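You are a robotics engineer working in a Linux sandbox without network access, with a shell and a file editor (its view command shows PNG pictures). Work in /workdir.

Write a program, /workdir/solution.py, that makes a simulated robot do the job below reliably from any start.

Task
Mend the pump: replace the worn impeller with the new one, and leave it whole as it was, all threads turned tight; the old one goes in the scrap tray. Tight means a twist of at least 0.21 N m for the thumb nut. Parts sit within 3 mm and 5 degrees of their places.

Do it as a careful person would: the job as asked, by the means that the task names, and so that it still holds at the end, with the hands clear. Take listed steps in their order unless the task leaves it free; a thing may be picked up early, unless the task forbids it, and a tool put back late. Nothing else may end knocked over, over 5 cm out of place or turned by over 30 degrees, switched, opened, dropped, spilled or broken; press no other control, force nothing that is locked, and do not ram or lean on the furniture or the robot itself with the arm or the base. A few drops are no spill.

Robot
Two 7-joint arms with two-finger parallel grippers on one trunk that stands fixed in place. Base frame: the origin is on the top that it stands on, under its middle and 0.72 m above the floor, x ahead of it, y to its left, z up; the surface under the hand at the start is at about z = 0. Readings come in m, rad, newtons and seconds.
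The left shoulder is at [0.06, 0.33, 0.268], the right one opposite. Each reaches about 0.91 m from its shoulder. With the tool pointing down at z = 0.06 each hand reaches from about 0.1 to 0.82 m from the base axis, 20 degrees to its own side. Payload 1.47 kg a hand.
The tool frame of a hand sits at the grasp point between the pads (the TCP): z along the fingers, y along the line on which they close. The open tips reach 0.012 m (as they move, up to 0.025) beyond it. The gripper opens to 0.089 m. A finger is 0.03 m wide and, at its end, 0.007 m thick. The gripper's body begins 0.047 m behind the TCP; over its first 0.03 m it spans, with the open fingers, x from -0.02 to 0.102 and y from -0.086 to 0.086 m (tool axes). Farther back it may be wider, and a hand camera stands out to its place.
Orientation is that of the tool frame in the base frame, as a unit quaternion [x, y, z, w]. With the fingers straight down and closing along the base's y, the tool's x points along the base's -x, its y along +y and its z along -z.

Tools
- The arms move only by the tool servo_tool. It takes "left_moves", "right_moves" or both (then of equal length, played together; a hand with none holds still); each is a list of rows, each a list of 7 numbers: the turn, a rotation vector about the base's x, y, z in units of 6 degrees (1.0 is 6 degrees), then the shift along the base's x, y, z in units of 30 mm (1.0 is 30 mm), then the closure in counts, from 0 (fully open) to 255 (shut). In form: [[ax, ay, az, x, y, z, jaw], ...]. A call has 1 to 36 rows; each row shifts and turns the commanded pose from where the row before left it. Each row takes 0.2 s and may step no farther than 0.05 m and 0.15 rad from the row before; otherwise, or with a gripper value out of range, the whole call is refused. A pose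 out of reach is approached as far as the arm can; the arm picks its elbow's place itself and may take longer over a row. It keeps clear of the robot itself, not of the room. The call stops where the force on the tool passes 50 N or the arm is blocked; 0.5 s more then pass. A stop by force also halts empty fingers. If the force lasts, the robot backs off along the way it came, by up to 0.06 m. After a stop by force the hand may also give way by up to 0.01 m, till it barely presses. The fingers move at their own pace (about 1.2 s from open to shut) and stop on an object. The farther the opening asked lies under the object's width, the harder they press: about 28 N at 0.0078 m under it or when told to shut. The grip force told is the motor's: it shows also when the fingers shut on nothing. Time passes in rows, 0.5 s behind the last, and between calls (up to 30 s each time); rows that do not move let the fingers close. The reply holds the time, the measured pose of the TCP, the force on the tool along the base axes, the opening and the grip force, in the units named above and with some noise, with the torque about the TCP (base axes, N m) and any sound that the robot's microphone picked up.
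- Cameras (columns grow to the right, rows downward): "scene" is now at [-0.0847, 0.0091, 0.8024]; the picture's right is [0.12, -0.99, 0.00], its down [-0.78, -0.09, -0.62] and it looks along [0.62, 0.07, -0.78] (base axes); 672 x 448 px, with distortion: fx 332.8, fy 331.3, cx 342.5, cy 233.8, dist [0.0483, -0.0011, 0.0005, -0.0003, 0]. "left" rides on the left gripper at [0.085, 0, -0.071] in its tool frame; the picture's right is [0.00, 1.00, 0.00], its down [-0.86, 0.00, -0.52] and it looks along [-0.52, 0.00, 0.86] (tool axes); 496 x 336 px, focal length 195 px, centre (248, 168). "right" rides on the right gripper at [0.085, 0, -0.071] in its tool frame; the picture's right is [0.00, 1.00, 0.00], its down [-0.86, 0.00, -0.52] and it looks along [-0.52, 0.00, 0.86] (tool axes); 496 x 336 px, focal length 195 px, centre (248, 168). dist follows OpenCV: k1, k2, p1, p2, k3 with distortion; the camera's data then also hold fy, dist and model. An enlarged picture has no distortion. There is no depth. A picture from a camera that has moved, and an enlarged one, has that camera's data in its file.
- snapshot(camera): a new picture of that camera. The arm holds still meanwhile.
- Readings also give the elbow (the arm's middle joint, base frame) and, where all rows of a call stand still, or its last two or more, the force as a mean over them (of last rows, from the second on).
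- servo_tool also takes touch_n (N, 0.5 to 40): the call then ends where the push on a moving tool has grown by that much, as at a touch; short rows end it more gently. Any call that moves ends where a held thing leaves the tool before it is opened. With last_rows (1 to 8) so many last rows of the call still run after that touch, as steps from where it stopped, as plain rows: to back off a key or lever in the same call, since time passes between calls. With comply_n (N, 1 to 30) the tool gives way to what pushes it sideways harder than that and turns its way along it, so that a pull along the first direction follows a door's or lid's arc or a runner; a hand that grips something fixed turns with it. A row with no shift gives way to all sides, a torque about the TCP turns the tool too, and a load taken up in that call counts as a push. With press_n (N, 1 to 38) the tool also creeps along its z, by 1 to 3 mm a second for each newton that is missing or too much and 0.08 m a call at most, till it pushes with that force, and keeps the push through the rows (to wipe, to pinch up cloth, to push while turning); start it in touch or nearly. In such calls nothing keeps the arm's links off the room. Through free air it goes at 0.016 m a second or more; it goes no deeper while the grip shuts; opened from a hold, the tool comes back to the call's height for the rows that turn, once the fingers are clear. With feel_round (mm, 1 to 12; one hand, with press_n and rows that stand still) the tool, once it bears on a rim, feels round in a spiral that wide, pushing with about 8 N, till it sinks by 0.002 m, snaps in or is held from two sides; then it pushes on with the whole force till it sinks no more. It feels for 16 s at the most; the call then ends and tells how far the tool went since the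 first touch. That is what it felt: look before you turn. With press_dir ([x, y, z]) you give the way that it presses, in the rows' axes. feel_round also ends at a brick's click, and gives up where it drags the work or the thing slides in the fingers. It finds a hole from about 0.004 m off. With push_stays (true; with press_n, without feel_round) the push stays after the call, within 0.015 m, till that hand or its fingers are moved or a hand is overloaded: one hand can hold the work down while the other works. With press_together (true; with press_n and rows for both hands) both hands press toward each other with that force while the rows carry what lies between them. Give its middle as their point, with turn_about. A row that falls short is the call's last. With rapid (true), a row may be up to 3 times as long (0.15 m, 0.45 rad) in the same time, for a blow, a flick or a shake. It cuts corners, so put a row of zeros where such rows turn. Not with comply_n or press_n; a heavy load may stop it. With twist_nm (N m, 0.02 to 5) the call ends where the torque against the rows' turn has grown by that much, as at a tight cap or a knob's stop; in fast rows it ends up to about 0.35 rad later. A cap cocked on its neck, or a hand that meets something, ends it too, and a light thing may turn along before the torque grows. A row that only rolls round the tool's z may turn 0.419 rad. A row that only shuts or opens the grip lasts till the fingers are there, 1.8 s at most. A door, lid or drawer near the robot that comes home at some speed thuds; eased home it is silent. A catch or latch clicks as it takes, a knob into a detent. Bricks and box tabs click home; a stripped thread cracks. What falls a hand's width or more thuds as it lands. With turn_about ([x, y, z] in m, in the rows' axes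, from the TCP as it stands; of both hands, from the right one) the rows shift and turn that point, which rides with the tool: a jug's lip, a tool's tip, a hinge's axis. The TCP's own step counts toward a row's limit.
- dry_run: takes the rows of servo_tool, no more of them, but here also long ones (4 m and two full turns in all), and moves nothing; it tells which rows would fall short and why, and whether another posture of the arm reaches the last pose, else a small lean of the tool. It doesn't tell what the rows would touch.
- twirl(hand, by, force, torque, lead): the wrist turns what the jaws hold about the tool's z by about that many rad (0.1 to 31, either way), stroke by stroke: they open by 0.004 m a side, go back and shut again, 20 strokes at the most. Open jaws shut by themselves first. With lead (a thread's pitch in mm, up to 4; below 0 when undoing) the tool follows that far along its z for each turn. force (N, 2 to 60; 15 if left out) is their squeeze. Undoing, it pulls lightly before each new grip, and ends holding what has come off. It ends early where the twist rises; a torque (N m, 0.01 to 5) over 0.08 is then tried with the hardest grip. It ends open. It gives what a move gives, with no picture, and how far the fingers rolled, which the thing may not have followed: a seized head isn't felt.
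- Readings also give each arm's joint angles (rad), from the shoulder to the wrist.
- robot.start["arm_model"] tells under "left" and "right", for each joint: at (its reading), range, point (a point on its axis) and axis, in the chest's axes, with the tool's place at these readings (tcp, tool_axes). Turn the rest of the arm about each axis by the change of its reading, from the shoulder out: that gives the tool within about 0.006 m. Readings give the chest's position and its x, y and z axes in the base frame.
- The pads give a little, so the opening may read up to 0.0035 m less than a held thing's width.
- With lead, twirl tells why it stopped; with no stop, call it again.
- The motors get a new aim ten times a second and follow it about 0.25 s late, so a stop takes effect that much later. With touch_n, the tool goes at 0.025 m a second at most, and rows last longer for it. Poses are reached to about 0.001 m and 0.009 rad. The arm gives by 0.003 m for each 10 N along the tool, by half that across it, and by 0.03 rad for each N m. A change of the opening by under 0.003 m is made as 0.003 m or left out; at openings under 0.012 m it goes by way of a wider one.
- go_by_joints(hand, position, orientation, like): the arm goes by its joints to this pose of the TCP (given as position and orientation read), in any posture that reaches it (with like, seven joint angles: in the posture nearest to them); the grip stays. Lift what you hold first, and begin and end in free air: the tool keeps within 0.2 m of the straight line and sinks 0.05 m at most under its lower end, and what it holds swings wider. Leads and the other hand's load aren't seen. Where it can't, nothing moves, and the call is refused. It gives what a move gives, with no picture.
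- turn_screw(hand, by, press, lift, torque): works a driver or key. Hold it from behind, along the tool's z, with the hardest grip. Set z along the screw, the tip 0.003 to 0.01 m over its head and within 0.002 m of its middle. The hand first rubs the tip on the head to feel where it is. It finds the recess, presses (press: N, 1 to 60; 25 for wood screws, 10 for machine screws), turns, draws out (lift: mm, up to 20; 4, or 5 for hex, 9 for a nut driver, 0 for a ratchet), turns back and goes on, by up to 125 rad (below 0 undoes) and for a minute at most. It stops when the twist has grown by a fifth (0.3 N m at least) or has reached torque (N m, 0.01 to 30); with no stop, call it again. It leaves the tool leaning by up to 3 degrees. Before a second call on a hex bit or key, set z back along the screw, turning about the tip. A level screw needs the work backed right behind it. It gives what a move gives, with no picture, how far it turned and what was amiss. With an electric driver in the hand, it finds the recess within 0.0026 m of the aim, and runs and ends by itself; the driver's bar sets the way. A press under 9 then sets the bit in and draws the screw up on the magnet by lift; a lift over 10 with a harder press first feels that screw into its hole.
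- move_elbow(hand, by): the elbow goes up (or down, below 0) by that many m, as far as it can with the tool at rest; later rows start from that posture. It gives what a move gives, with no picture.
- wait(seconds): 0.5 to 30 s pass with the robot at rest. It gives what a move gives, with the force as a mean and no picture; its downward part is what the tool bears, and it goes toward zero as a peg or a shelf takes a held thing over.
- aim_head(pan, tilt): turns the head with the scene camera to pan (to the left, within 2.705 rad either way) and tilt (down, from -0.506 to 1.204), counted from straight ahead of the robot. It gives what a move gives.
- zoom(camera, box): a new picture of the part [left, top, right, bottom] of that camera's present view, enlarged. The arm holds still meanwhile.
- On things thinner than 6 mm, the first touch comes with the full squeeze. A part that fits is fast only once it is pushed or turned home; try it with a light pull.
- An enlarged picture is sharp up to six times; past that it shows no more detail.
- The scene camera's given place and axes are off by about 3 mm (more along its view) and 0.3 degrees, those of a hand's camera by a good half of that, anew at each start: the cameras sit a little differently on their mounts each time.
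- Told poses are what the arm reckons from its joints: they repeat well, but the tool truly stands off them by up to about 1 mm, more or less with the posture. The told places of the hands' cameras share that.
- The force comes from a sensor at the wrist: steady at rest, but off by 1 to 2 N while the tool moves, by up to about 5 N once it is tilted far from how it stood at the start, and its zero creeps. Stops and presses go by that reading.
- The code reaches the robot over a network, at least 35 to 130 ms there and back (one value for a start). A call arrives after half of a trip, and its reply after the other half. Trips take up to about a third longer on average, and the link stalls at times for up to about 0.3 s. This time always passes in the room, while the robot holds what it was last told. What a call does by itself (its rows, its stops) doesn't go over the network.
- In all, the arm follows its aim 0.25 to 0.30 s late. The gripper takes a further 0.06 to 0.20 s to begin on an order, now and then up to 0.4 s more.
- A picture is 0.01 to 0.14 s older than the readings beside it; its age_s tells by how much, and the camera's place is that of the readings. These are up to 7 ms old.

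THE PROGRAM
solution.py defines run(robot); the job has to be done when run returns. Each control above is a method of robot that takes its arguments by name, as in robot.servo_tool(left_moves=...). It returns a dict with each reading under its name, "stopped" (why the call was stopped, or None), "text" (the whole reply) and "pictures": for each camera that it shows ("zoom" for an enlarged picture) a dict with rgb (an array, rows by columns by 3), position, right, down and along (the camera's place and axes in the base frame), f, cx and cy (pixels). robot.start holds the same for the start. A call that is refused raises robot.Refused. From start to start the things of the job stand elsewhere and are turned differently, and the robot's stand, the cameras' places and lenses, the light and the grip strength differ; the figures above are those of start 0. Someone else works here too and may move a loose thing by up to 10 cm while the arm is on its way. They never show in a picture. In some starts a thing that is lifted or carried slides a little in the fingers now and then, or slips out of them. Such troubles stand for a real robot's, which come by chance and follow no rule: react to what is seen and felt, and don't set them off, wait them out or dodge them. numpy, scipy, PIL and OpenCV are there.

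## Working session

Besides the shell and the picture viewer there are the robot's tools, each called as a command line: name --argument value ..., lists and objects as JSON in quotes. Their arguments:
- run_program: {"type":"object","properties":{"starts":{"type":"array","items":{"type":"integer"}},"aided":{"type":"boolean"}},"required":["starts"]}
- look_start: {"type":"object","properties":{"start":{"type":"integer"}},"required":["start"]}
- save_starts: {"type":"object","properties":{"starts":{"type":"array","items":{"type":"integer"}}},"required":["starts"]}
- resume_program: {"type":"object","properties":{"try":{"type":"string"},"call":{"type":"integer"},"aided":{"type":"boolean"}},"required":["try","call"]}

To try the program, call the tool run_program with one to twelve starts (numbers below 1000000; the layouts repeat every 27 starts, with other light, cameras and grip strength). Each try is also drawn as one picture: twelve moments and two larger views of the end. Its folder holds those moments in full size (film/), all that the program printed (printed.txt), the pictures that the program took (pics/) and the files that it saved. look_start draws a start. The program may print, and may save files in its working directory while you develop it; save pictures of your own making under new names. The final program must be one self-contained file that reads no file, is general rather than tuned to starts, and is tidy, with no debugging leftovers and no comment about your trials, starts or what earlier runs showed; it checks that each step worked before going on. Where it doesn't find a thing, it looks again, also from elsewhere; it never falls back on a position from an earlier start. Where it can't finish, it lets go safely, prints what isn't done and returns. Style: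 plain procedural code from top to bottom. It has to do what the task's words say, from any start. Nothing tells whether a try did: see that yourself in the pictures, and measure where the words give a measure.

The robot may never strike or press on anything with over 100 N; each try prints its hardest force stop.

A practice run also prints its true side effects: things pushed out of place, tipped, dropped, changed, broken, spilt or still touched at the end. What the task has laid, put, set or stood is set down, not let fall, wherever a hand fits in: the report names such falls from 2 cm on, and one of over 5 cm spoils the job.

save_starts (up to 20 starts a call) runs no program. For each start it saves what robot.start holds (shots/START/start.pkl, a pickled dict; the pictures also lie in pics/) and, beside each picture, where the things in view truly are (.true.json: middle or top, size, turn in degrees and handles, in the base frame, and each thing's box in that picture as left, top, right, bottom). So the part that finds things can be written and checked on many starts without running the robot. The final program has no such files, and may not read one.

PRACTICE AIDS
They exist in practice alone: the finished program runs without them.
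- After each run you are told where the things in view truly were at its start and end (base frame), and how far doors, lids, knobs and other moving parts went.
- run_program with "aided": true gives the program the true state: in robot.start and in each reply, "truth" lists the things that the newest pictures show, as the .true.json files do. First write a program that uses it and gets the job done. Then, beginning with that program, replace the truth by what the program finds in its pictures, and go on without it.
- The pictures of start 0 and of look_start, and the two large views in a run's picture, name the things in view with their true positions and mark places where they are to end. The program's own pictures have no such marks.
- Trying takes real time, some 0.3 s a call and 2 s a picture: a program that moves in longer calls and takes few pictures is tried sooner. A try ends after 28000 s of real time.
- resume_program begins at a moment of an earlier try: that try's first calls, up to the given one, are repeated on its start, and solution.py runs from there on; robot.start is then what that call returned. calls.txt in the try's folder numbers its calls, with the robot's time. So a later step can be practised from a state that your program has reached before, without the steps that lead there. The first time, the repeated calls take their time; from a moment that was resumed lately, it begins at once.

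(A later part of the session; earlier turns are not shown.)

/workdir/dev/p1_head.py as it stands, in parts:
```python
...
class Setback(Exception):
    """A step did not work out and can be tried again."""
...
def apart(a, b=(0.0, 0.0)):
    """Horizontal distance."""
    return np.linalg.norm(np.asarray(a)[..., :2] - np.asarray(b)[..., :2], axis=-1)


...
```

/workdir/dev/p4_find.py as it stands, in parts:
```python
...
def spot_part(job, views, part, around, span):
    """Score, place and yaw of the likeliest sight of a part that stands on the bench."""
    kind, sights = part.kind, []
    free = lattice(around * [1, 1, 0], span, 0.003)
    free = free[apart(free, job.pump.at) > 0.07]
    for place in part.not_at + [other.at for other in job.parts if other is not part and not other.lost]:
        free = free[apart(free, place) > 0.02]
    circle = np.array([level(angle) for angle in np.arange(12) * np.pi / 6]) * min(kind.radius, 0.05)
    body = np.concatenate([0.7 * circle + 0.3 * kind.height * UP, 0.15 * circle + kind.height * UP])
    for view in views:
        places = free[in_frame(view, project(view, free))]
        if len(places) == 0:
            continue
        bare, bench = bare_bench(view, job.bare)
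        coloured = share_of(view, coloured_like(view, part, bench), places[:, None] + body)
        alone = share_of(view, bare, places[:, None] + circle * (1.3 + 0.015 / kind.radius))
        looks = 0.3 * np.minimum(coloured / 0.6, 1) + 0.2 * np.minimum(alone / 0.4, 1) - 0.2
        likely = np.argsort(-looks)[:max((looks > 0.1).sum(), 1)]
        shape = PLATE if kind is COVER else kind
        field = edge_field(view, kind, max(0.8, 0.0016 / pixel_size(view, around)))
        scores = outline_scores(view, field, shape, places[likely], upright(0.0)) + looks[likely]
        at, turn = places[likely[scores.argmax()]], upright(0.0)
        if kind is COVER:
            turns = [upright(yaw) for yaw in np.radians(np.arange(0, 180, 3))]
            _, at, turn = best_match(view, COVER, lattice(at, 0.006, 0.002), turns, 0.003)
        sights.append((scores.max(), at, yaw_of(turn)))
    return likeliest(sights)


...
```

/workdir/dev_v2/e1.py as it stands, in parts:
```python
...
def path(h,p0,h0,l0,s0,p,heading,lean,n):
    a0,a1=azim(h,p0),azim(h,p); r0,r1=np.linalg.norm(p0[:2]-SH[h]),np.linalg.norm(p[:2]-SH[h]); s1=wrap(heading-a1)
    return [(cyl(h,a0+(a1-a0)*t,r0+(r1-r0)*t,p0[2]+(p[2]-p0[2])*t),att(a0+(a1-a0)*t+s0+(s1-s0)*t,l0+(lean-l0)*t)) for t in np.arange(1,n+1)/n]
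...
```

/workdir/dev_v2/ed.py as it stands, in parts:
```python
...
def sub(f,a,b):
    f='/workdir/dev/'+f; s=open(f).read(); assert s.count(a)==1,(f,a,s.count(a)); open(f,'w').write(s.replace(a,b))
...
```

```bash
cd /workdir; cat dev/p3_vision.py; cat dev/tail.py; cat dev/e7.py; cat dev/e6.py; cat dev/mkres.py
```

```text
# ---------------------------------------------------------------- pictures

def view_of(picture):
    """A picture in Lab colours, with its camera."""
    rgb = np.asarray(picture["rgb"])
    return SimpleNamespace(
        at=np.array(picture["position"], float),
        axes=np.array([picture["right"], picture["down"], picture["along"]], float),
        size=rgb.shape[1::-1], f=np.array([picture["f"], picture.get("fy", picture["f"])]),
        centre=np.array([picture["cx"], picture["cy"]]), dist=np.array(picture.get("dist", np.zeros(5)), float),
        lab=cv2.cvtColor(rgb.astype(np.float32) / 255, cv2.COLOR_RGB2Lab), hidden=lambda points: points[:, 2] > 9)


def remounted(view, mount):
    """The view with its camera shifted along and turned about its own axes."""
    corrected = {"at": view.at + mount[:3] @ view.axes, "axes": Rot.from_rotvec(mount[3:]).as_matrix().T @ view.axes}
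    return SimpleNamespace(**{**vars(view), **corrected})


def project(view, points):
    local = (points - view.at) @ view.axes.T
    flat = local[..., :2] / np.maximum(local[..., 2:], 1e-3)
    square = np.minimum((flat ** 2).sum(-1, keepdims=True), 4.0)
    return view.centre + view.f * flat * (1 + view.dist[0] * square + view.dist[1] * square ** 2)


def back_project(view, pixel, height):
    """Where the ray through a pixel meets the level plane at `height`."""
    bent = flat = (np.asarray(pixel) - view.centre) / view.f
    for _ in range(5):
        flat = bent / (1 + view.dist[0] * (flat @ flat) + view.dist[1] * (flat @ flat) ** 2)
    ray = np.append(flat, 1.0) @ view.axes
    return view.at + ray * (height - view.at[2]) / min(ray[2], -1e-3)


def pixel_size(view, point):
    return max((point - view.at) @ view.axes[2], 0.02) / view.f[0]


def in_frame(view, pixels):
    return ((pixels >= 0) & (pixels <= np.array(view.size) - 1)).all(-1)


def sample(image, pixels):
    """Interpolated values of an image at a two-dimensional array of pixels."""
    pixels = np.clip(pixels, -1e4, 1e4).astype(np.float32)
    return cv2.remap(image, pixels[..., 0], pixels[..., 1], cv2.INTER_LINEAR, borderMode=cv2.BORDER_REPLICATE)


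def behind_fingers(job, hand, eye):
    """A test for points that the hand hides from its own camera."""
    position, turn = tool_pose(job, hand)
    gap = job.now[hand + "_gripper_width"] / 2

    def hidden(points):
        rays = points[:, None] + np.linspace(0.01, 0.8, 40)[:, None] * (eye - points)[:, None]
        x, y, z = np.moveaxis((rays - position) @ turn.as_matrix(), -1, 0)
        finger = (abs(x) < 0.017) & (z < TIP + 0.002) & (abs(y) > gap - 0.0015) \
            & (abs(y) < gap + 0.012 + 0.7 * (TIP - z))
        return (finger | ((z < -0.045) & (x < 0.04))).any(1)

    return hidden


def hand_view(job, hand, picture):
    view = remounted(view_of(picture), job.mount.get(hand, np.zeros(6)))
    view.hidden = behind_fingers(job, hand, view.at)
    return view


def snapshot(job, camera):
    picture = call(job, "snapshot", camera=camera)["pictures"][camera]
    return view_of(picture) if camera == "scene" else hand_view(job, camera, picture)


def close_up(job, hand, point, radius):
    """An enlarged view of what lies within `radius` of a point."""
    position, turn = tool_pose(job, hand)
    local = HAND_CAMERA.axes @ (turn.inv().apply(point - position) - HAND_CAMERA.at)
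    size = np.array(HAND_CAMERA.size)
    middle = size / 2 + HAND_CAMERA.f * local[:2] / local[2]
    half = np.minimum(size / size[1] * max(HAND_CAMERA.f * radius / local[2], 30), size / 2)
    middle = np.clip(middle, half, size - half)
    box = np.round(np.concatenate([middle - half, middle + half])).astype(int).tolist()
    return hand_view(job, hand, call(job, "zoom", camera=hand, box=box)["pictures"]["zoom"])


def is_red(lab):
    return (lab[..., 1] > 22) & (lab[..., 1] > 0.9 * lab[..., 2])


def is_yellow(lab):
    return (lab[..., 2] > 35) & (lab[..., 2] > 1.8 * lab[..., 1]) & (lab[..., 0] > 35)


def is_brown(lab):
    return (lab[..., 2] > 8) & (lab[..., 1] > 3) & (lab[..., 2] > 1.1 * lab[..., 1]) & (lab[..., 0] < 50) \
        & ~is_yellow(lab)


# ---------------------------------------------------------------- fitting a part's outline

def outline(kind, eye, count=48):
    """Points and tangents of the edges that show from `eye`, all in the part's own frame."""
    points, tangents, from_top = [], [], eye[2] > 0
    for x, z, radius, shows in kind.rings:
        angles = np.linspace(0, 2 * np.pi, count if radius > 0.005 else count // 2, endpoint=False)
        outward = np.stack([np.cos(angles), np.sin(angles), 0 * angles], 1)
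        ring = [x, 0, z] + radius * outward
        facing = np.full(len(ring), from_top == (z > 0))
        near = (((eye - ring) * outward).sum(1) > 0) == from_top
        past_knurl = apart(ring + (eye - ring) * COLLAR / (eye[2] + 1e-9)) > NUT.radius + 0.0007
        shown = {"all": facing, "near": near, "far": ~near, "collar": near & past_knurl,
                 "flanks": facing & (abs(outward[:, 1]) > 0.3),
                 "outer": facing & (outward[:, 0] * np.sign(x) > -0.4)}[shows]
        points.append(ring[shown])
        tangents.append(np.cross(UP, outward[shown]))
    return np.concatenate(points), np.concatenate(tangents)


def normals(view, points, tangents):
    """Pixels of edge points, and unit vectors across the edge there."""
    pixels = project(view, points)
    along = project(view, points + 1e-4 * tangents) - pixels
    along /= np.maximum(np.linalg.norm(along, axis=-1, keepdims=True), 1e-9)
    return pixels, along[..., ::-1] * [1, -1]


def edge_field(view, kind, blur):
    """Per pixel, the doubled angle of the colour gradient; its length is 1 on a clear edge."""
    image = cv2.GaussianBlur(view.lab * np.float32(kind.tint), (0, 0), blur)
    down, right = np.gradient(image, axis=(0, 1))
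    xx, yy, xy = (right * right).sum(-1), (down * down).sum(-1), (right * down).sum(-1)
    faint = 4 * np.median(xx + yy) + ((3.0 if kind is NUT else 0.5) / blur) ** 2
    return np.stack([xx - yy, 2 * xy], -1) / (xx + yy + faint)[..., None]


def outline_scores(view, field, kind, places, turn):
    """How well the picture's edges agree with the part at each of these places, up to 1."""
    points, tangents = outline(kind, turn.inv().apply(view.at - places.mean(0)), 32)
    points, tangents = turn.apply(points), turn.apply(tangents)
    if np.ptp(places, axis=0).max() < 0.04:
        shown = ~view.hidden(points + places.mean(0))
        points, tangents = (points[shown], tangents[shown]) if shown.sum() > 10 else (points, tangents)
    scores = []
    for first in range(0, len(places), 10000):
        pixels, across = normals(view, places[first:first + 10000, None] + points, tangents)
        doubled = np.stack([across[..., 0] ** 2 - across[..., 1] ** 2, 2 * across[..., 0] * across[..., 1]], -1)
        scores.append(((sample(field, pixels) * doubled).sum(-1) * in_frame(view, pixels)).mean(1))
    return np.concatenate(scores)


def best_match(view, kind, places, turns, step):
    """The score, place and turn of the best of these guesses, which lie `step` apart."""
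    field = edge_field(view, kind, max(1.0, 0.55 * step / pixel_size(view, places.mean(0))))
    scores = np.array([outline_scores(view, field, kind, places, turn) for turn in turns])
    k, i = np.unravel_index(scores.argmax(), scores.shape)
    return scores[k, i], places[i], turns[k]


def lattice(middle, span, step, axes=((1, 0, 0), (0, 1, 0))):
    offsets = np.arange(-span, span + step / 2, step)
    return middle + np.stack(np.meshgrid(offsets, offsets), -1).reshape(-1, 2) @ np.array(axes, float)


def find_edges(view, kind, at, turn, reach):
    """For each point of the outline, the edge that the picture has within `reach` of it."""
    metres = pixel_size(view, at)
    image = cv2.GaussianBlur(view.lab * np.float32(kind.tint), (0, 0), max(1.0, 0.00015 / metres))
    points, tangents = outline(kind, turn.inv().apply(view.at - at), 96)
    pixels, across = normals(view, at + turn.apply(points), turn.apply(tangents))
    shown = in_frame(view, pixels) & ~view.hidden(at + turn.apply(points))
    offsets = np.linspace(-1, 1, 41) * max(reach / metres, 2.0)
    probes = pixels[:, None] + offsets[:, None] * across[:, None]
    slope = np.linalg.norm(sample(image, probes + across[:, None]) - sample(image, probes - across[:, None]), axis=-1)
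    peak = (slope * np.exp(-0.5 * (offsets / offsets[-1]) ** 2)).argmax(1)
    strength = slope[np.arange(len(peak)), peak]
    crest = np.maximum(slope - 0.7 * strength[:, None], 0) * (abs(offsets - offsets[peak, None]) < 3.0) + 1e-9
    return SimpleNamespace(
        points=points, across=across, metres=metres, reach=reach, shown=shown,
        found=pixels + across * ((crest * offsets).sum(1) / crest.sum(1))[:, None],
        weight=strength ** 2 / (strength ** 2 + 1.5 ** 2) * (abs(peak - 20) < 20) * shown)


def misses(view, edges, at, turn):
    return ((project(view, at + turn.apply(edges.points)) - edges.found) * edges.across).sum(1) * edges.metres


def tempered(view, edges, at, turn):
    """The misses as residuals in which stray edges count for little."""
    scale = edges.reach / 3
    return edges.weight * np.arctan(misses(view, edges, at, turn) / scale) * scale / 0.001


def share_on_edges(view, edges, at, turn):
    hits = (abs(misses(view, edges, at, turn)) < max(0.0006, edges.metres)) & (edges.weight > 0.35)
    return hits.sum() / max(edges.shown.sum(), 30)


def fit_outline(views, kind, at, turn, freedom, mount_freedom=np.zeros(6)):
    """Draw the outline onto the edges in these views.

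    `freedom` tells how far the part may shift along and turn about the base's axes,
    `mount_freedom` the same for the camera and its own axes. The result has the part's place
    and turn, the camera's correction, and the share of the outline that lies on edges.
    """
    scale = np.concatenate([freedom, mount_freedom])
    free = np.flatnonzero(scale)

    def state(values):
        change = np.zeros(12)
        change[free] = values * scale[free]
        return at + change[:3], Rot.from_rotvec(change[3:6]) * turn, change[6:]

    def residuals(values):
        place, pose, mount = state(values)
        return np.concatenate([tempered(remounted(view, mount), found, place, pose)
                               for view, found in zip(views, edges)] + [values])

    values = np.zeros(len(free))
    for reach in (0.005, 0.004, 0.003) * mount_freedom.any().item() + (0.0022, 0.0015, 0.001, 0.0007):
        place, pose, mount = state(values)
        edges = [find_edges(remounted(view, mount), kind, place, pose, reach) for view in views]
        values = least_squares(residuals, values, max_nfev=12).x
    place, pose, mount = state(values)
    share = min(share_on_edges(remounted(view, mount), found, place, pose) for view, found in zip(views, edges))
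    return SimpleNamespace(at=place, turn=pose, mount=mount, share=share)


def fit_resting(view, kind, at, turn, span):
    """Find a part within `span` of `at`, at that height and turned about as given."""
    turnable = kind in (COVER, PUMP) or np.sin(tilt_of(turn)) > 0.5
    turns = [upright(yaw) * turn for yaw in np.radians(np.arange(-8, 9, 2) if turnable else np.zeros(1))]
    _, at, turn = best_match(view, kind, lattice(at, span, 0.0015), turns, 0.0015)
    return fit_outline([view], kind, at, turn, np.array([0.005, 0.005, 0, 0, 0, 0.05 * turnable]))


def fit_held(view, part, at, turn):
    """Find a part between the fingers, where it may have slid or turned; `turn` has its y across them."""
    eared = part.kind is COVER
    turns = [turn * upright(yaw) for yaw in np.radians(np.arange(-12, 13, 2) if eared else np.zeros(1))]
    forward, downward = turn.apply([[1, 0, 0], [0, 0, -1]])
    _, place, pose = best_match(view, part.kind, at + np.outer(np.arange(-10, 11) / 1000, forward), turns, 0.0015)
    fit = fit_outline([view], part.kind, place, pose, np.array([0.003, 0.003, 0, 0, 0, 0.05 * eared]))
    if abs((fit.at - at) @ forward) < 0.0012 and fit.share > 0.6:
        return fit
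    slides = lattice(at + 0.004 * downward, 0.008, 0.001, [forward, downward])
    _, place, pose = best_match(view, part.kind, slides, turns, 0.001)
    return fit_outline([view], part.kind, place, pose, np.array([0.003, 0.003, 0.003, 0, 0, 0.05 * eared]))




# ======== development logging ========
import pickle, time, traceback
np.set_printoptions(precision=4, suppress=True, linewidth=170)
DEV = SimpleNamespace(job=None, n=0, calls=0, dry=0, truth={})
_print = print
def print(*a, **k):
    with open("log.txt", "a") as f: _print(*a, file=f)
    if a and str(a[0]).startswith(("Setback", "Not done", "The ")): _print(str(DEV.job.now["time"]), " ".join(map(str, a))[:110])
def log(*a): print(f"[{DEV.job.now['time']:6.1f} #{DEV.calls}]" if DEV.job else "", *a, flush=True)
def mm(v): return np.round(np.asarray(v) * 1000, 1).tolist()
def true_of(part, near):
    t = DEV.job.now.get("truth")
    if not t: return None
    t = t["things"] if isinstance(t, dict) else t
    c = [x for x in t if x["name"] == getattr(part, "name", "pump cover")]
    if not c: return None
    x = min(c, key=lambda x: np.linalg.norm(np.array(x["centre"]) - near))
    return x
def versus(part, at, turn=None):
    h = part.kind.height / 2 * (turn.apply(UP) if turn is not None else UP)
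    x = true_of(part, at + h)
    return "" if x is None else f"err {mm(at + h - x['centre'])} true tilt {x.get('tilt')} yaw {x['yaw']}"
_call = call
def call(job, control, **k):
    DEV.job = job; DEV.calls += 1
    before, t0 = np.array(job.now[k.get("hand", "left") + "_elbow"]), job.now["time"]
    r = _call(job, control, **k)
    if control == "dry_run":
        DEV.dry += 1
        if "would fall short" in r["text"] and DEV.dry < 400: print("      dry:", r["text"].split("would fall short")[1][:110].replace("\n", " "))
    elif control == "move_elbow":
        h = k["hand"]
        if r["stopped"] or np.linalg.norm(np.array(r[h + "_elbow"]) - before) > 0.02: log("   elbow", h, mm(before), "->", mm(r[h + "_elbow"]), f"{r['time'] - t0:.1f}s", r["stopped"])
    elif control == "twirl": log("twirl", k["torque"], " | ".join(l for l in r["text"].split("\n") if not l.startswith(("time", "left_", "right_", "chest", "head")))[:330])
    elif control == "servo_tool":
        h = "left" if "left_moves" in k else "right"
        odd = [l for l in r["text"].split("\n") if not l.startswith(("time", "left_", "right_", "chest", "head", "stopped", "truth", "stops so far", "left j", "right j")) and "asked" not in l and l.strip()]
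        if r["stopped"] or odd or np.linalg.norm(r[h + "_contact_force"]) > 8:
            log("   stop" if r["stopped"] else "   note", {a: b for a, b in k.items() if "moves" not in a}, "" if "asked" in str(r["stopped"]) else r["stopped"], mm(r[h + "_position"]), r[h + "_contact_force"], r[h + "_moment"][2], r[h + "_gripper_width"], " ".join(odd)[:200])
    return r
def keep_view(view, tag, kind=None, fit=None):
    DEV.n += 1
    im = (cv2.cvtColor(view.lab, cv2.COLOR_Lab2BGR) * 255).round().clip(0, 255).astype(np.uint8)
    raw = {k: v for k, v in vars(view).items() if k not in ("lab", "hidden")}
    pickle.dump((raw, cv2.imencode(".png", im)[1], {k: v for k, v in DEV.job.now.items() if k != "pictures"}, DEV.job.hand, fit and (fit.at, fit.turn.as_quat())), open(f"v{DEV.n:03d}_{tag}.pkl", "wb"))
    if fit is not None:
        p, _ = outline(kind, fit.turn.inv().apply(view.at - fit.at), 64)
        for q in project(view, fit.at + fit.turn.apply(p)): cv2.circle(im, (int(q[0] * 8), int(q[1] * 8)), 7, (0, 255, 0), -1, cv2.LINE_AA, 3)
    cv2.imwrite(f"v{DEV.n:03d}_{tag}.jpg", im)
    return f"v{DEV.n:03d}"
_fit_resting = fit_resting
def fit_resting(view, kind, at, turn, span):
    f = _fit_resting(view, kind, at, turn, span)
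    part = next((p for p in DEV.job.parts if p.kind is kind and (kind is not IMPELLER or apart(p.at, at) < 0.05)), None)
    log("  look", part.name if part else "pump", keep_view(view, "stand", kind, f), "at", mm(f.at), "moved", mm(f.at - at)[:2], f"share {f.share:.2f}", versus(part, f.at, f.turn) if part else "")
    return f
_fit_lying = fit_lying
def fit_lying(job, views, part, around):
    t = time.process_time(); f = _fit_lying(job, views, part, around)
    names = [keep_view(remounted(v, f.mount) if f else v, "lying", part.kind, f) for v in views]
    pickle.dump((part.name, around, {k: v for k, v in vars(job).items() if k not in ("robot", "now")}, f and f.mount), open(f"{names[0]}_case.pk", "wb"))
    log("  lying", part.name, names, f"cpu {time.process_time() - t:.0f}", f and (mm(f.at), f"tilt {np.degrees(tilt_of(f.turn)):.0f} share {f.share:.2f}", versus(part, f.at, f.turn)))
    return f
_fit_held = fit_held
def fit_held(view, part, at, turn):
    f = _fit_held(view, part, at, turn)
    log("  held", part.name, keep_view(view, "held", part.kind, f), "slid", mm(turn.inv().apply(f.at - at)), np.degrees((turn.inv() * f.turn).as_rotvec()).round(1)[1:], f"share {f.share:.2f}", versus(part, f.at, f.turn))
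    return f
_fit_outline = fit_outline
def fit_outline(views, kind, at, turn, freedom, mount_freedom=np.zeros(6)):
    f = _fit_outline(views, kind, at, turn, freedom, mount_freedom)
    if mount_freedom[3]: log("  calibrated", mm(f.mount), "at", mm(f.at), f"yaw {np.degrees(bearing(f.turn.apply([1,0,0]))):.2f} share {f.share:.2f}")
    elif freedom[0] == 0.0005: log("  seated?", keep_view(views[0], "seat", kind, f), mm(f.at), f"share {f.share:.2f}")
    return f
_snapshot = snapshot
def snapshot(job, camera):
    v = _snapshot(job, camera); log("  snapshot", camera, keep_view(v, camera)); return v
def traced(name, show):
    inner = globals()[name]
    def outer(*a, **k):
        r = inner(*a, **k); log(" ", name, show(r, *a)); return r
    globals()[name] = outer
traced("choose_grasp", lambda r, job, part, goal: (part.name, r and (r[0], np.round(heading_and_lean(upright(r[2]) * r[1][1]), 2).tolist())))
#traced("roll_range", lambda r, job, hand: (np.round(r, 2).tolist(), "J7", spin_joint(job, hand), "spin", round(present_stance(job, hand)[3], 2)))
traced("spot_tray", lambda r, *a: (round(r[0], 2), r[1] is not None and mm(r[1])))
traced("choose_righting", lambda r, job, part, lying: (r[0], "heading %.2f leans %.2f %.2f end %.2f" % (r[2], heading_and_lean(r[3][1])[1], heading_and_lean(r[4][1])[1], r[5])))
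traced("spot_part", lambda r, job, view, part, *a: (part.name, round(float(r[0]), 2), r[1] is not None and mm(r[1])))
traced("let_go", lambda r, job, hand, part: (part.name, mm(part.at)))
traced("push_on", lambda r, job, hand, part, yaw: (part.name, "off seat", mm(held_at(job, hand, part)[0] - part.seat), job.now[hand + "_contact_force"]))
_persist = persist
def persist(job, step, *a):
    DEV.job = job
    pickle.dump({k: v for k, v in vars(job).items() if k not in ("robot", "now")}, open(f"job_{DEV.calls}.pkl", "wb"))
    log("==", step.__name__, *[p.name for p in a], "dry runs", DEV.dry)
    return _persist(job, step, *a)

_recover = recover
def recover(job):
    t = job.now.get("truth")
    for x in t or []:
        if x["name"] in ("thumb nut", "pump cover", "new impeller", "worn impeller"): log("   true", x["name"], x["centre"], "tilt", x["tilt"], x["foot_top_z"])
    return _recover(job)
def sees(job, part):
    call(job, "wait", seconds=1.5); call(job, "snapshot", camera=job.hand)
    return true_of(part, job.pump.at)
def drop(job, part, r, th):
    hand = pick_up(job, part)
    if hand is None: raise Setback("no grasp")
    where = job.pump.at * [1, 1, 0] + r * level(th) + 0.118 * UP
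    travel(job, hand, holding(part.grip, where, part.yaw))
    job.held = None; part.at, part.lost, part.seated = where * [1, 1, 0], True, False
    play(job, hand, jaw_rows(job, hand, part.kind.width + 0.012))
    x = sees(job, part)
    log("DROPPED", part.name, round(r * 1000), round(np.degrees(th)), "->", x and (x["centre"], "tilt", x["tilt"], "from pump", round(apart(x["centre"], job.pump.at) * 1000)))
    rise(job, hand, travel_height(job))
    if x and x["tilt"] < 2 and x["foot_top_z"][0] < 0.001 and part.kind is IMPELLER:
        part.at, part.lost = np.array(x["centre"]) * [1, 1, 0], False
def fetch(job, part):
    if part.lost: retrieve(job, part)
_swing = swing_down
def swing_down(job, hand, part, foot):
    call(job, "snapshot", camera=hand); x = true_of(part, foot); log("  before swing", mm(tool_pose(job, hand)[0]), x and (x["centre"], x["tilt"]), job.now[hand + "_gripper_width"])
    _swing(job, hand, part, foot)
    f = job.now[hand + "_contact_force"]; call(job, "snapshot", camera=hand); x = true_of(part, foot); log("  after swing", mm(tool_pose(job, hand)[0]), x and (x["centre"], x["tilt"]), f, job.now[hand + "_gripper_width"])
_lift = lift_off
def lift_off(job, hand, part):
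    _lift(job, hand, part)
    if part.pinch.arm:
        call(job, "snapshot", camera=hand); x = true_of(part, part.at); log("  lifted", x and (x["centre"], x["tilt"]), job.now[hand + "_gripper_width"])
def experiment(job):
    job.jaw = {h: 0.0 for h in SIDE}; rng = np.random.default_rng(SEED)
    for name, lo, hi in PLAN:
        part = getattr(job, name)
        if not _persist(job, drop, part, rng.uniform(lo, hi), rng.uniform(0, 6.28)): return
        ok = _persist(job, fetch, part); log("FETCHED" if ok else "FAILED", mm(part.at))
        if not ok: return

_persist2, _travel, _play = persist, travel, play
DEV.armed, DEV.now, DEV.rng = False, False, None
def persist(job, step, *a):
    if a:
        DEV.rng = DEV.rng or np.random.default_rng(int(abs(job.pump.at[0]) * 1e7) % 10000)
        DEV.armed = DEV.rng.random() < (P_NUT if a[0].kind is NUT else P_HEAVY)
    return _persist2(job, step, *a)
def travel(job, hand, goal):
    DEV.now = bool(job.held and DEV.armed)
    return _travel(job, hand, goal)
def play(job, hand, rows, **guards):
    if DEV.now:
        DEV.now = DEV.armed = False
        part = job.held
        k = min(int(DEV.rng.integers(0, len(rows))), 35); n = len(rows)
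        rows = [list(r) for r in rows[:k + 1]]
        rows[-1][6] = jaw_rows(job, hand, part.kind.width + 0.012)[0][6]
        try: return _play(job, hand, rows)
        finally:
            call(job, "wait", seconds=1.5); call(job, "snapshot", camera=hand)
            x = true_of(part, tool_pose(job, hand)[0]); p = tool_pose(job, hand)[0]
            log("DROPPED", part.name, f"row {k}/{n} at", mm(p), "from pump", round(apart(p, job.pump.at) * 1000), "->", x and (x["centre"], "tilt", x["tilt"], "from pump", round(apart(x["centre"], job.pump.at) * 1000)))
    return _play(job, hand, rows, **guards)
"""usage: mkres.py runs/NNN_startS CALL body.py  -> dev/res.py (override of run; body defines experiment(job))"""
import sys, base64, zlib
run, n, body = sys.argv[1:4]
blob = base64.b64encode(zlib.compress(open(f"/workdir/{run}/job_{n}.pkl", "rb").read())).decode()
open("/workdir/dev/res.py", "w").write(f'''
import base64, zlib
def run(robot):
    job = SimpleNamespace(**pickle.loads(zlib.decompress(base64.b64decode("{blob}"))))
    job.robot, job.now = robot, dict(robot.start)
    for p in job.parts: p.kind = NUT if "nut" in p.name else COVER if "cover" in p.name else IMPELLER; p.pinch = p.kind
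    DEV.job, DEV.calls = job, {n}
    experiment(job)
''' + open(body).read())
```

```bash
cd /workdir; python3 - <<'E'
import sys; sys.path.insert(0,'/workdir/dev')
from ed import *
sub('p4_find.py','    free = free[apart(free, job.pump.at) > 0.07]\n','    free = free[apart(free, job.pump.at) > 0.055 + min(kind.radius, 0.053)]\n')
sub('p6_steps.py','''    if hand is None:
        raise Setback(f"neither hand can get at the {part.name}")
    put_on_bench''','''    if hand is None:
        part.lost, part.not_at = not part.seated, part.not_at + [part.at]
        raise Setback(f"neither hand can get at the {part.name}")
    put_on_bench''')
E
(cat dev/e7.py; echo 'SEED = 2; PLAN = [("cover",0.025,0.045)]*4 + [("worn",0.04,0.055)]*4') > /tmp/b.py; python3 dev/mkres.py runs/022_start109 179 /tmp/b.py; dev/build.sh x dev/res.py
```

```text
1703 solution.py
```

resume_program --try "022_start109" --call 179 --aided true

```text
start 109: the program ran to its end; ended at 1067 s after 427 calls; force stops 0; side effects: none; picture: runs/027_start109/film.png
truly, at the start (base frame, m): new impeller middle [0.393, -0.076, 0.02], turned 152.0 degrees; pump cover middle [0.45, 0.06, 0.09], turned 180.0 degrees; thumb nut middle [0.518, 0.06, 0.089], turned 180.0 degrees; thumb nut middle [0.382, 0.06, 0.089], turned 180.0 degrees; worn impeller middle [0.45, 0.06, 0.072], turned 180.0 degrees; scrap top [0.67, -0.06, 0.004], turned 180.0 degrees; leaflet middle [0.603, -0.284, 0.133], turned -176.0 degrees
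truly, at the end (base frame, m): new impeller middle [0.408, -0.103, 0.02], turned 148.0 degrees; pump cover middle [0.488, 0.169, 0.021], turned 23.0 degrees; thumb nut middle [0.596, 0.111, 0.009], turned -123.0 degrees; thumb nut middle [0.295, 0.065, 0.009], turned 4.0 degrees; worn impeller middle [0.279, -0.015, 0.02], turned 41.0 degrees; scrap top [0.67, -0.06, 0.004], turned 180.0 degrees
444.2 Setback: the pump cover slipped out of the fingers
639.9 Setback: the pump cover does not lie as it seemed to
914.1 Setback: the fingers met something on the way to the worn impeller
```

```bash
cd /workdir; grep -v "dry:\|elbow" runs/027_start109/log.txt | cut -c1-220 | head -220
```

```text
[ 328.3 #181]   choose_grasp ('pump cover', ('left', [-0.0, -0.0]))
[ 329.9 #183]   look pump cover v001 at [535.4, 258.5, 0.0] moved [-0.6, -1.7] share 0.98 err [-0.6, -2.5, 0.0] true tilt 0 yaw 180.0
[ 348.8 #194] DROPPED pump cover 30 107 -> ([0.394, 0.244, 0.018], 'tilt', 180, 'from pump', 194)
[ 356.6 #200]   snapshot left v002
[ 356.6 #200]   spot_part ('pump cover', 0.84, [394.1, 243.2, 0.0])
[ 356.6 #200] FETCHED [394.1, 243.2, 0.0]
[ 358.6 #202]   choose_grasp ('pump cover', ('left', [0.99, 0.0]))
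[ 364.8 #204]   look pump cover v003 at [395.0, 241.7, 0.0] moved [0.9, -1.5] share 0.22 err [1.0, -2.3, 0.0] true tilt 180 yaw -117.0
[ 373.1 #208]   snapshot left v004
[ 373.1 #208]   spot_part ('pump cover', 0.63, [580.1, 110.2, 0.0])
[ 384.6 #216]   lying pump cover ['v005', 'v006'] cpu 7 ([393.8, 242.5, 37.5], 'tilt 179 share 0.96', 'err [-0.3, -1.6, 1.5] true tilt 180 yaw -117.0')
[ 392.9 #218]   choose_righting ('left', 'heading 1.08 leans 0.75 -1.17 end 0.00')
[ 395.6 #220]   look pump cover v007 at [394.2, 243.2, 36.0] moved [0.6, 0.9] share 0.70 err [0.2, -0.8, -0.0] true tilt 180 yaw -117.0
[ 409.4 #230]   lifted ([0.394, 0.245, 0.026], 180) 0.0258
[ 434.8 #237]    stop {'touch_n': 4}  [528.8, 248.3, 149.1] [1.1, 1.4, -1.4] -0.03 0.0258 
[ 434.8 #238]   before swing [528.8, 248.3, 149.1] ([0.501, 0.203, 0.082], 69) 0.0258
Setback: the pump cover slipped out of the fingers
[ 444.2 #240]    true new impeller [0.393, -0.076, 0.02] tilt 0 [0.0, 0.04]
[ 444.2 #240]    true pump cover [0.533, 0.27, 0.018] tilt 0 [0.0, 0.036]
[ 444.2 #240]    true thumb nut [0.596, 0.111, 0.009] tilt 0 [0.0, 0.018]
[ 444.2 #240]    true thumb nut [0.295, 0.065, 0.009] tilt 0 [0.0, 0.018]
[ 444.2 #240]    true worn impeller [0.45, 0.06, 0.072] tilt 0 [0.052, 0.092]
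[ 459.9 #247]   snapshot left v008
[ 459.9 #247]   spot_part ('pump cover', 0.98, [533.4, 267.8, 0.0])
[ 461.8 #249]   choose_grasp ('pump cover', ('left', [0.99, 0.0]))
[ 467.7 #251]   look pump cover v009 at [532.3, 267.6, 0.0] moved [-1.1, -0.2] share 0.94 err [-0.7, -1.4, 0.0] true tilt 0 yaw 56.0
[ 488.6 #265] DROPPED pump cover 41 33 -> ([0.477, 0.166, 0.021], 'tilt', 3, 'from pump', 111)
[ 497.8 #271]   snapshot left v010
[ 497.8 #271]   spot_part ('pump cover', 0.77, [477.7, 165.9, 0.0])
[ 509.4 #279]   lying pump cover ['v011', 'v012'] cpu 4 ([466.6, 152.9, -21.2], 'tilt 13 share 0.50', 'err [-8.0, -10.1, -24.6] true tilt 3 yaw 30.0')
[ 518.7 #283]   lying pump cover ['v013', 'v014'] cpu 3 ([476.6, 163.3, 5.3], 'tilt 3 share 0.86', 'err [-0.4, -1.6, 2.2] true tilt 3 yaw 30.0')
[ 518.7 #283] FETCHED [476.6, 165.0, 0.0]
[ 522.9 #285]   choose_grasp ('pump cover', ('left', [3.67, 0.52]))
[ 527.7 #287]   look pump cover v015 at [476.4, 165.1, 0.0] moved [-0.2, 0.1] share 0.60 err [-0.6, -0.9, -3.0] true tilt 3 yaw 30.0
[ 551.7 #301] DROPPED pump cover 37 262 -> ([0.346, -0.038, 0.024], 'tilt', 6, 'from pump', 141)
[ 556.7 #307]   snapshot left v016
[ 556.7 #307]   spot_part ('pump cover', 1.06, [347.1, -38.3, 0.0])
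[ 556.7 #307] FETCHED [347.1, -38.3, 0.0]
[ 558.7 #309]   choose_grasp ('pump cover', ('left', [4.19, 0.26]))
[ 560.9 #311]   look pump cover v017 at [344.9, -38.2, 0.0] moved [-2.1, 0.1] share 0.48 err [-1.1, -0.2, -6.0] true tilt 6 yaw 60.0
[ 581.5 #324] DROPPED pump cover 29 20 -> ([0.489, 0.166, 0.021], 'tilt', 4, 'from pump', 115)
[ 586.2 #330]   snapshot left v018
[ 586.2 #330]   spot_part ('pump cover', 0.76, [490.2, 166.1, 0.0])
[ 597.8 #338]   lying pump cover ['v019', 'v020'] cpu 3 ([420.7, -10.4, 52.2], 'tilt 126 share 0.29', 'err [-55.4, -169.5, 20.6] true tilt 4 yaw 23.0')
[ 605.8 #342]   lying pump cover ['v021', 'v022'] cpu 2 ([419.8, -13.1, 51.0], 'tilt 105 share 0.36', 'err [-58.0, -165.8, 25.4] true tilt 4 yaw 23.0')
[ 605.8 #342]   lying pump cover ['v023', 'v024'] cpu 5 ([445.9, -9.6, 43.6], 'tilt 34 share 0.33', 'err [-52.9, -173.4, 37.5] true tilt 4 yaw 23.0')
[ 619.1 #346]   lying pump cover ['v025', 'v026'] cpu 6 ([509.8, 57.2, 31.4], 'tilt 66 share 0.09', 'err [37.0, -106.0, 17.8] true tilt 4 yaw 23.0')
[ 619.1 #346]   lying pump cover ['v027', 'v028'] cpu 4 ([439.7, -5.6, 28.4], 'tilt 38 share 0.25', 'err [-60.1, -173.4, 21.7] true tilt 4 yaw 23.0')
[ 619.1 #346]   lying pump cover ['v029', 'v030'] cpu 4 ([503.3, 7.9, 79.4], 'tilt 57 share 0.56', 'err [29.4, -158.5, 68.2] true tilt 4 yaw 23.0')
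[ 634.0 #348]   choose_righting ('left', 'heading -0.02 leans 0.08 1.07 end 0.00')
[ 639.9 #350]   look pump cover v031 at [513.4, 15.3, 79.4] moved [10.1, 7.4] share 0.24 err [39.4, -149.1, 68.2] true tilt 4 yaw 23.0
Setback: the pump cover does not lie as it seemed to
[ 639.9 #350]    true new impeller [0.408, -0.102, 0.02] tilt 0 [0.0, 0.04]
[ 639.9 #350]    true pump cover [0.489, 0.166, 0.021] tilt 4 [-0.002, 0.044]
[ 639.9 #350]    true thumb nut [0.596, 0.111, 0.009] tilt 0 [0.0, 0.018]
[ 639.9 #350]    true thumb nut [0.295, 0.065, 0.009] tilt 0 [0.0, 0.018]
[ 639.9 #350]    true worn impeller [0.45, 0.06, 0.072] tilt 0 [0.052, 0.092]
[ 649.1 #357]   snapshot left v032
[ 649.1 #357]   spot_part ('pump cover', 0.82, [489.3, 166.9, 0.0])
[ 649.1 #357] FETCHED [489.3, 166.9, 0.0]
[ 651.3 #359]   choose_grasp ('worn impeller', ('left', [-0.79, -0.0]))
[ 654.9 #361]   look worn impeller v033 at [448.8, 58.5, 52.0] moved [-0.3, 0.2] share 0.86 err [-1.2, -1.5, 0.0] true tilt 0 yaw 180.0
[ 674.2 #374] DROPPED worn impeller 44 237 -> ([0.298, -0.071, 0.019], 'tilt', 126, 'from pump', 199)
[ 681.3 #380]   snapshot left v034
[ 681.3 #380]   spot_part ('worn impeller', 0.64, [298.8, -74.5, 0.0])
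[ 692.3 #388]   lying worn impeller ['v035', 'v036'] cpu 0 None
[ 697.7 #392]   lying worn impeller ['v037', 'v038'] cpu 0 None
[ 697.7 #392]   lying worn impeller ['v039', 'v040'] cpu 3 ([351.5, -52.8, 45.1], 'tilt 66 share 0.23', 'err [35.4, 15.6, 34.1] true tilt 126 yaw 76.0')
[ 706.8 #396]   lying worn impeller ['v041', 'v042'] cpu 0 None
[ 706.8 #396]   lying worn impeller ['v043', 'v044'] cpu 0 None
[ 706.8 #396]   lying worn impeller ['v045', 'v046'] cpu 0 None
[ 719.0 #404]   lying worn impeller ['v047', 'v048'] cpu 8 ([313.9, -71.2, 33.2], 'tilt 127 share 0.83', 'err [0.0, -1.2, 2.1] true tilt 126 yaw 76.0')
[ 728.0 #406]   choose_righting ('left', 'heading 0.06 leans 0.52 -0.48 end 0.00')
[ 730.5 #408]   look worn impeller v049 at [314.2, -70.9, 33.2] moved [0.3, 0.3] share 0.91 err [0.4, -1.1, 2.1] true tilt 126 yaw 76.0
[ 742.8 #417]   lifted ([0.298, -0.071, 0.027], 126) 0.0718
[ 761.8 #424]    stop {'touch_n': 4}  [289.7, -7.3, 44.4] [-0.9, 0.9, 1.0] 0.0 0.0718 
[ 761.8 #425]   before swing [289.7, -7.3, 44.4] ([0.285, 0.016, 0.041], 68) 0.0718
[ 764.9 #427]   after swing [296.5, -27.3, 22.0] ([0.296, -0.022, 0.028], 15) [-0.1, 0.8, 1.1] 0.0718
[ 768.5 #429]   let_go ('worn impeller', [306.0, -62.5, -7.7])
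[ 774.4 #433]   snapshot left v050
[ 774.4 #433]   spot_part ('worn impeller', 1.16, [295.0, -28.0, 0.0])
[ 774.4 #433] FETCHED [295.0, -28.0, 0.0]
[ 775.7 #435]   choose_grasp ('worn impeller', ('left', [-1.31, 0.0]))
[ 779.3 #437]   look worn impeller v051 at [296.1, -27.7, 0.0] moved [1.1, 0.3] share 0.93 err [-0.9, -0.7, 0.0] true tilt 0 yaw 43.0
[ 799.3 #449] DROPPED worn impeller 48 54 -> ([0.53, 0.146, 0.028], 'tilt', 110, 'from pump', 119)
[ 805.0 #455]   snapshot left v052
[ 805.0 #455]   spot_part ('worn impeller', 0.51, [549.6, 145.5, 0.0])
[ 815.9 #463]   lying worn impeller ['v053', 'v054'] cpu 7 ([537.8, 127.2, 38.7], 'tilt 112 share 0.84', 'err [-1.1, -2.5, 3.3] true tilt 110 yaw -163.0')
[ 824.2 #465]   choose_righting ('left', 'heading 5.21 leans 0.75 0.02 end 0.00')
[ 829.0 #467]   look worn impeller v055 at [537.5, 126.6, 38.7] moved [-0.3, -0.6] share 0.76 err [-1.1, -2.9, 3.3] true tilt 110 yaw -163.0
[ 841.1 #475]   lifted ([0.529, 0.144, 0.036], 110) 0.0718
[ 859.9 #482]    stop {'touch_n': 4}  [283.9, -4.7, 46.8] [0.0, 0.9, 0.5] 0.0 0.0718 
[ 859.9 #483]   before swing [283.9, -4.7, 46.8] ([0.275, 0.011, 0.041], 66) 0.0718
[ 862.2 #485]   after swing [297.5, -28.3, 23.4] ([0.295, -0.023, 0.028], 14) [-0.4, 1.6, 2.4] 0.0718
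[ 865.9 #487]   let_go ('worn impeller', [309.3, -48.1, -21.3])
[ 872.3 #491]   snapshot left v056
[ 872.3 #491]   spot_part ('worn impeller', 1.17, [295.0, -28.0, 0.0])
[ 872.3 #491] FETCHED [295.0, -28.0, 0.0]
[ 873.7 #493]   choose_grasp ('worn impeller', ('left', [-1.31, 0.0]))
[ 877.2 #495]   look worn impeller v057 at [296.0, -25.6, 0.0] moved [1.0, 2.4] share 0.97 err [-1.0, -0.6, 0.0] true tilt 0 yaw -119.0
[ 898.2 #510] DROPPED worn impeller 46 241 -> ([0.381, -0.03, 0.025], 'tilt', 9, 'from pump', 112)
[ 904.4 #516]   snapshot left v058
[ 904.4 #516]   spot_part ('worn impeller', 1.03, [381.5, -30.3, 0.0])
[ 904.4 #516] FETCHED [381.5, -30.3, 0.0]
[ 905.7 #518]   choose_grasp ('worn impeller', ('left', [4.19, 0.26]))
[ 907.9 #520]   look worn impeller v059 at [380.3, -30.2, 0.0] moved [-1.2, 0.1] share 0.60 err [-0.7, -0.2, -5.0] true tilt 9 yaw -168.0
[ 914.1 #524]    stop {'touch_n': 6}  [388.7, -15.3, 93.5] [-0.7, 0.8, 0.8] 0.03 0.0399 
Setback: the fingers met something on the way to the worn impeller
[ 914.1 #524]    true new impeller [0.408, -0.102, 0.02] tilt 0 [0.0, 0.04]
[ 914.1 #524]    true pump cover [0.488, 0.169, 0.021] tilt 3 [-0.002, 0.044]
[ 914.1 #524]    true thumb nut [0.596, 0.111, 0.009] tilt 0 [0.0, 0.018]
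[ 914.1 #524]    true thumb nut [0.295, 0.065, 0.009] tilt 0 [0.0, 0.018]
[ 914.1 #524]    true worn impeller [0.381, -0.03, 0.025] tilt 9 [-0.001, 0.052]
[ 919.6 #529]   choose_grasp ('worn impeller', ('left', [0.79, 0.26]))
[ 926.2 #531]   look worn impeller v060 at [378.3, -36.0, 0.0] moved [-2.0, -5.8] share 0.64 err [-2.7, -6.0, -5.0] true tilt 9 yaw -168.0
[ 946.6 #545] DROPPED worn impeller 46 228 -> ([0.359, -0.069, 0.02], 'tilt', 128, 'from pump', 156)
[ 955.7 #551]   snapshot left v061
[ 955.7 #551]   spot_part ('worn impeller', 0.63, [358.0, -72.0, 0.0])
[ 966.6 #559]   lying worn impeller ['v062', 'v063'] cpu 3 ([370.3, -52.5, 32.8], 'tilt 90 share 0.23', 'err [15.7, -3.0, 12.7] true tilt 128 yaw 8.0')
[ 974.5 #563]   lying worn impeller ['v064', 'v065'] cpu 3 ([357.6, -49.1, 17.0], 'tilt 98 share 0.15', 'err [-5.9, 0.6, -5.7] true tilt 128 yaw 8.0')
[ 974.5 #563]   lying worn impeller ['v066', 'v067'] cpu 3 ([373.3, -51.1, 44.2], 'tilt 103 share 0.21', 'err [20.3, -0.6, 19.7] true tilt 128 yaw 8.0')
[ 986.2 #567]   lying worn impeller ['v068', 'v069'] cpu 3 ([350.6, -63.3, 69.4], 'tilt 91 share 0.20', 'err [-14.0, 24.9, 49.1] true tilt 128 yaw 8.0')
[ 986.2 #567]   lying worn impeller ['v070', 'v071'] cpu 4 ([361.3, -71.1, 54.7], 'tilt 107 share 0.42', 'err [-3.1, 16.2, 28.8] true tilt 128 yaw 8.0')
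[ 986.2 #567]   lying worn impeller ['v072', 'v073'] cpu 3 ([365.3, -51.4, 19.4], 'tilt 84 share 0.30', 'err [-4.0, 0.6, 1.4] true tilt 128 yaw 8.0')
[1006.9 #575]   lying worn impeller ['v074', 'v075'] cpu 8 ([362.8, -85.2, 34.0], 'tilt 130 share 0.84', 'err [-0.5, -1.4, 1.2] true tilt 128 yaw 8.0')
[1016.0 #577]   choose_righting ('left', 'heading 5.00 leans 0.52 -0.52 end 0.00')
[1020.8 #579]   look worn impeller v076 at [362.5, -86.0, 34.0] moved [-0.3, -0.8] share 0.85 err [-0.6, -2.2, 1.2] true tilt 128 yaw 8.0
[1034.8 #590]   lifted ([0.359, -0.068, 0.027], 128) 0.0699
[1052.9 #597]    stop {'touch_n': 4}  [275.2, -7.6, 41.9] [-0.9, 1.5, 1.4] 0.02 0.0699 
[1052.9 #598]   before swing [275.2, -7.6, 41.9] ([0.269, 0.017, 0.04], 69) 0.0699
[1056.8 #599]    note {'touch_n': 25} None [280.9, -24.9, 27.2] [1.4, -1.4, 10.0] 0.01 0.0695 
[1056.8 #600]   after swing [280.9, -24.9, 27.2] ([0.279, -0.016, 0.031], 21) [1.4, -1.4, 10.0] 0.0695
[1061.1 #602]   let_go ('worn impeller', [290.5, -61.0, -0.8])
[1067.0 #606]   snapshot left v077
[1067.0 #606]   spot_part ('worn impeller', 1.17, [280.0, -16.0, 0.0])
[1067.0 #606] FETCHED [280.0, -16.0, 0.0]
```

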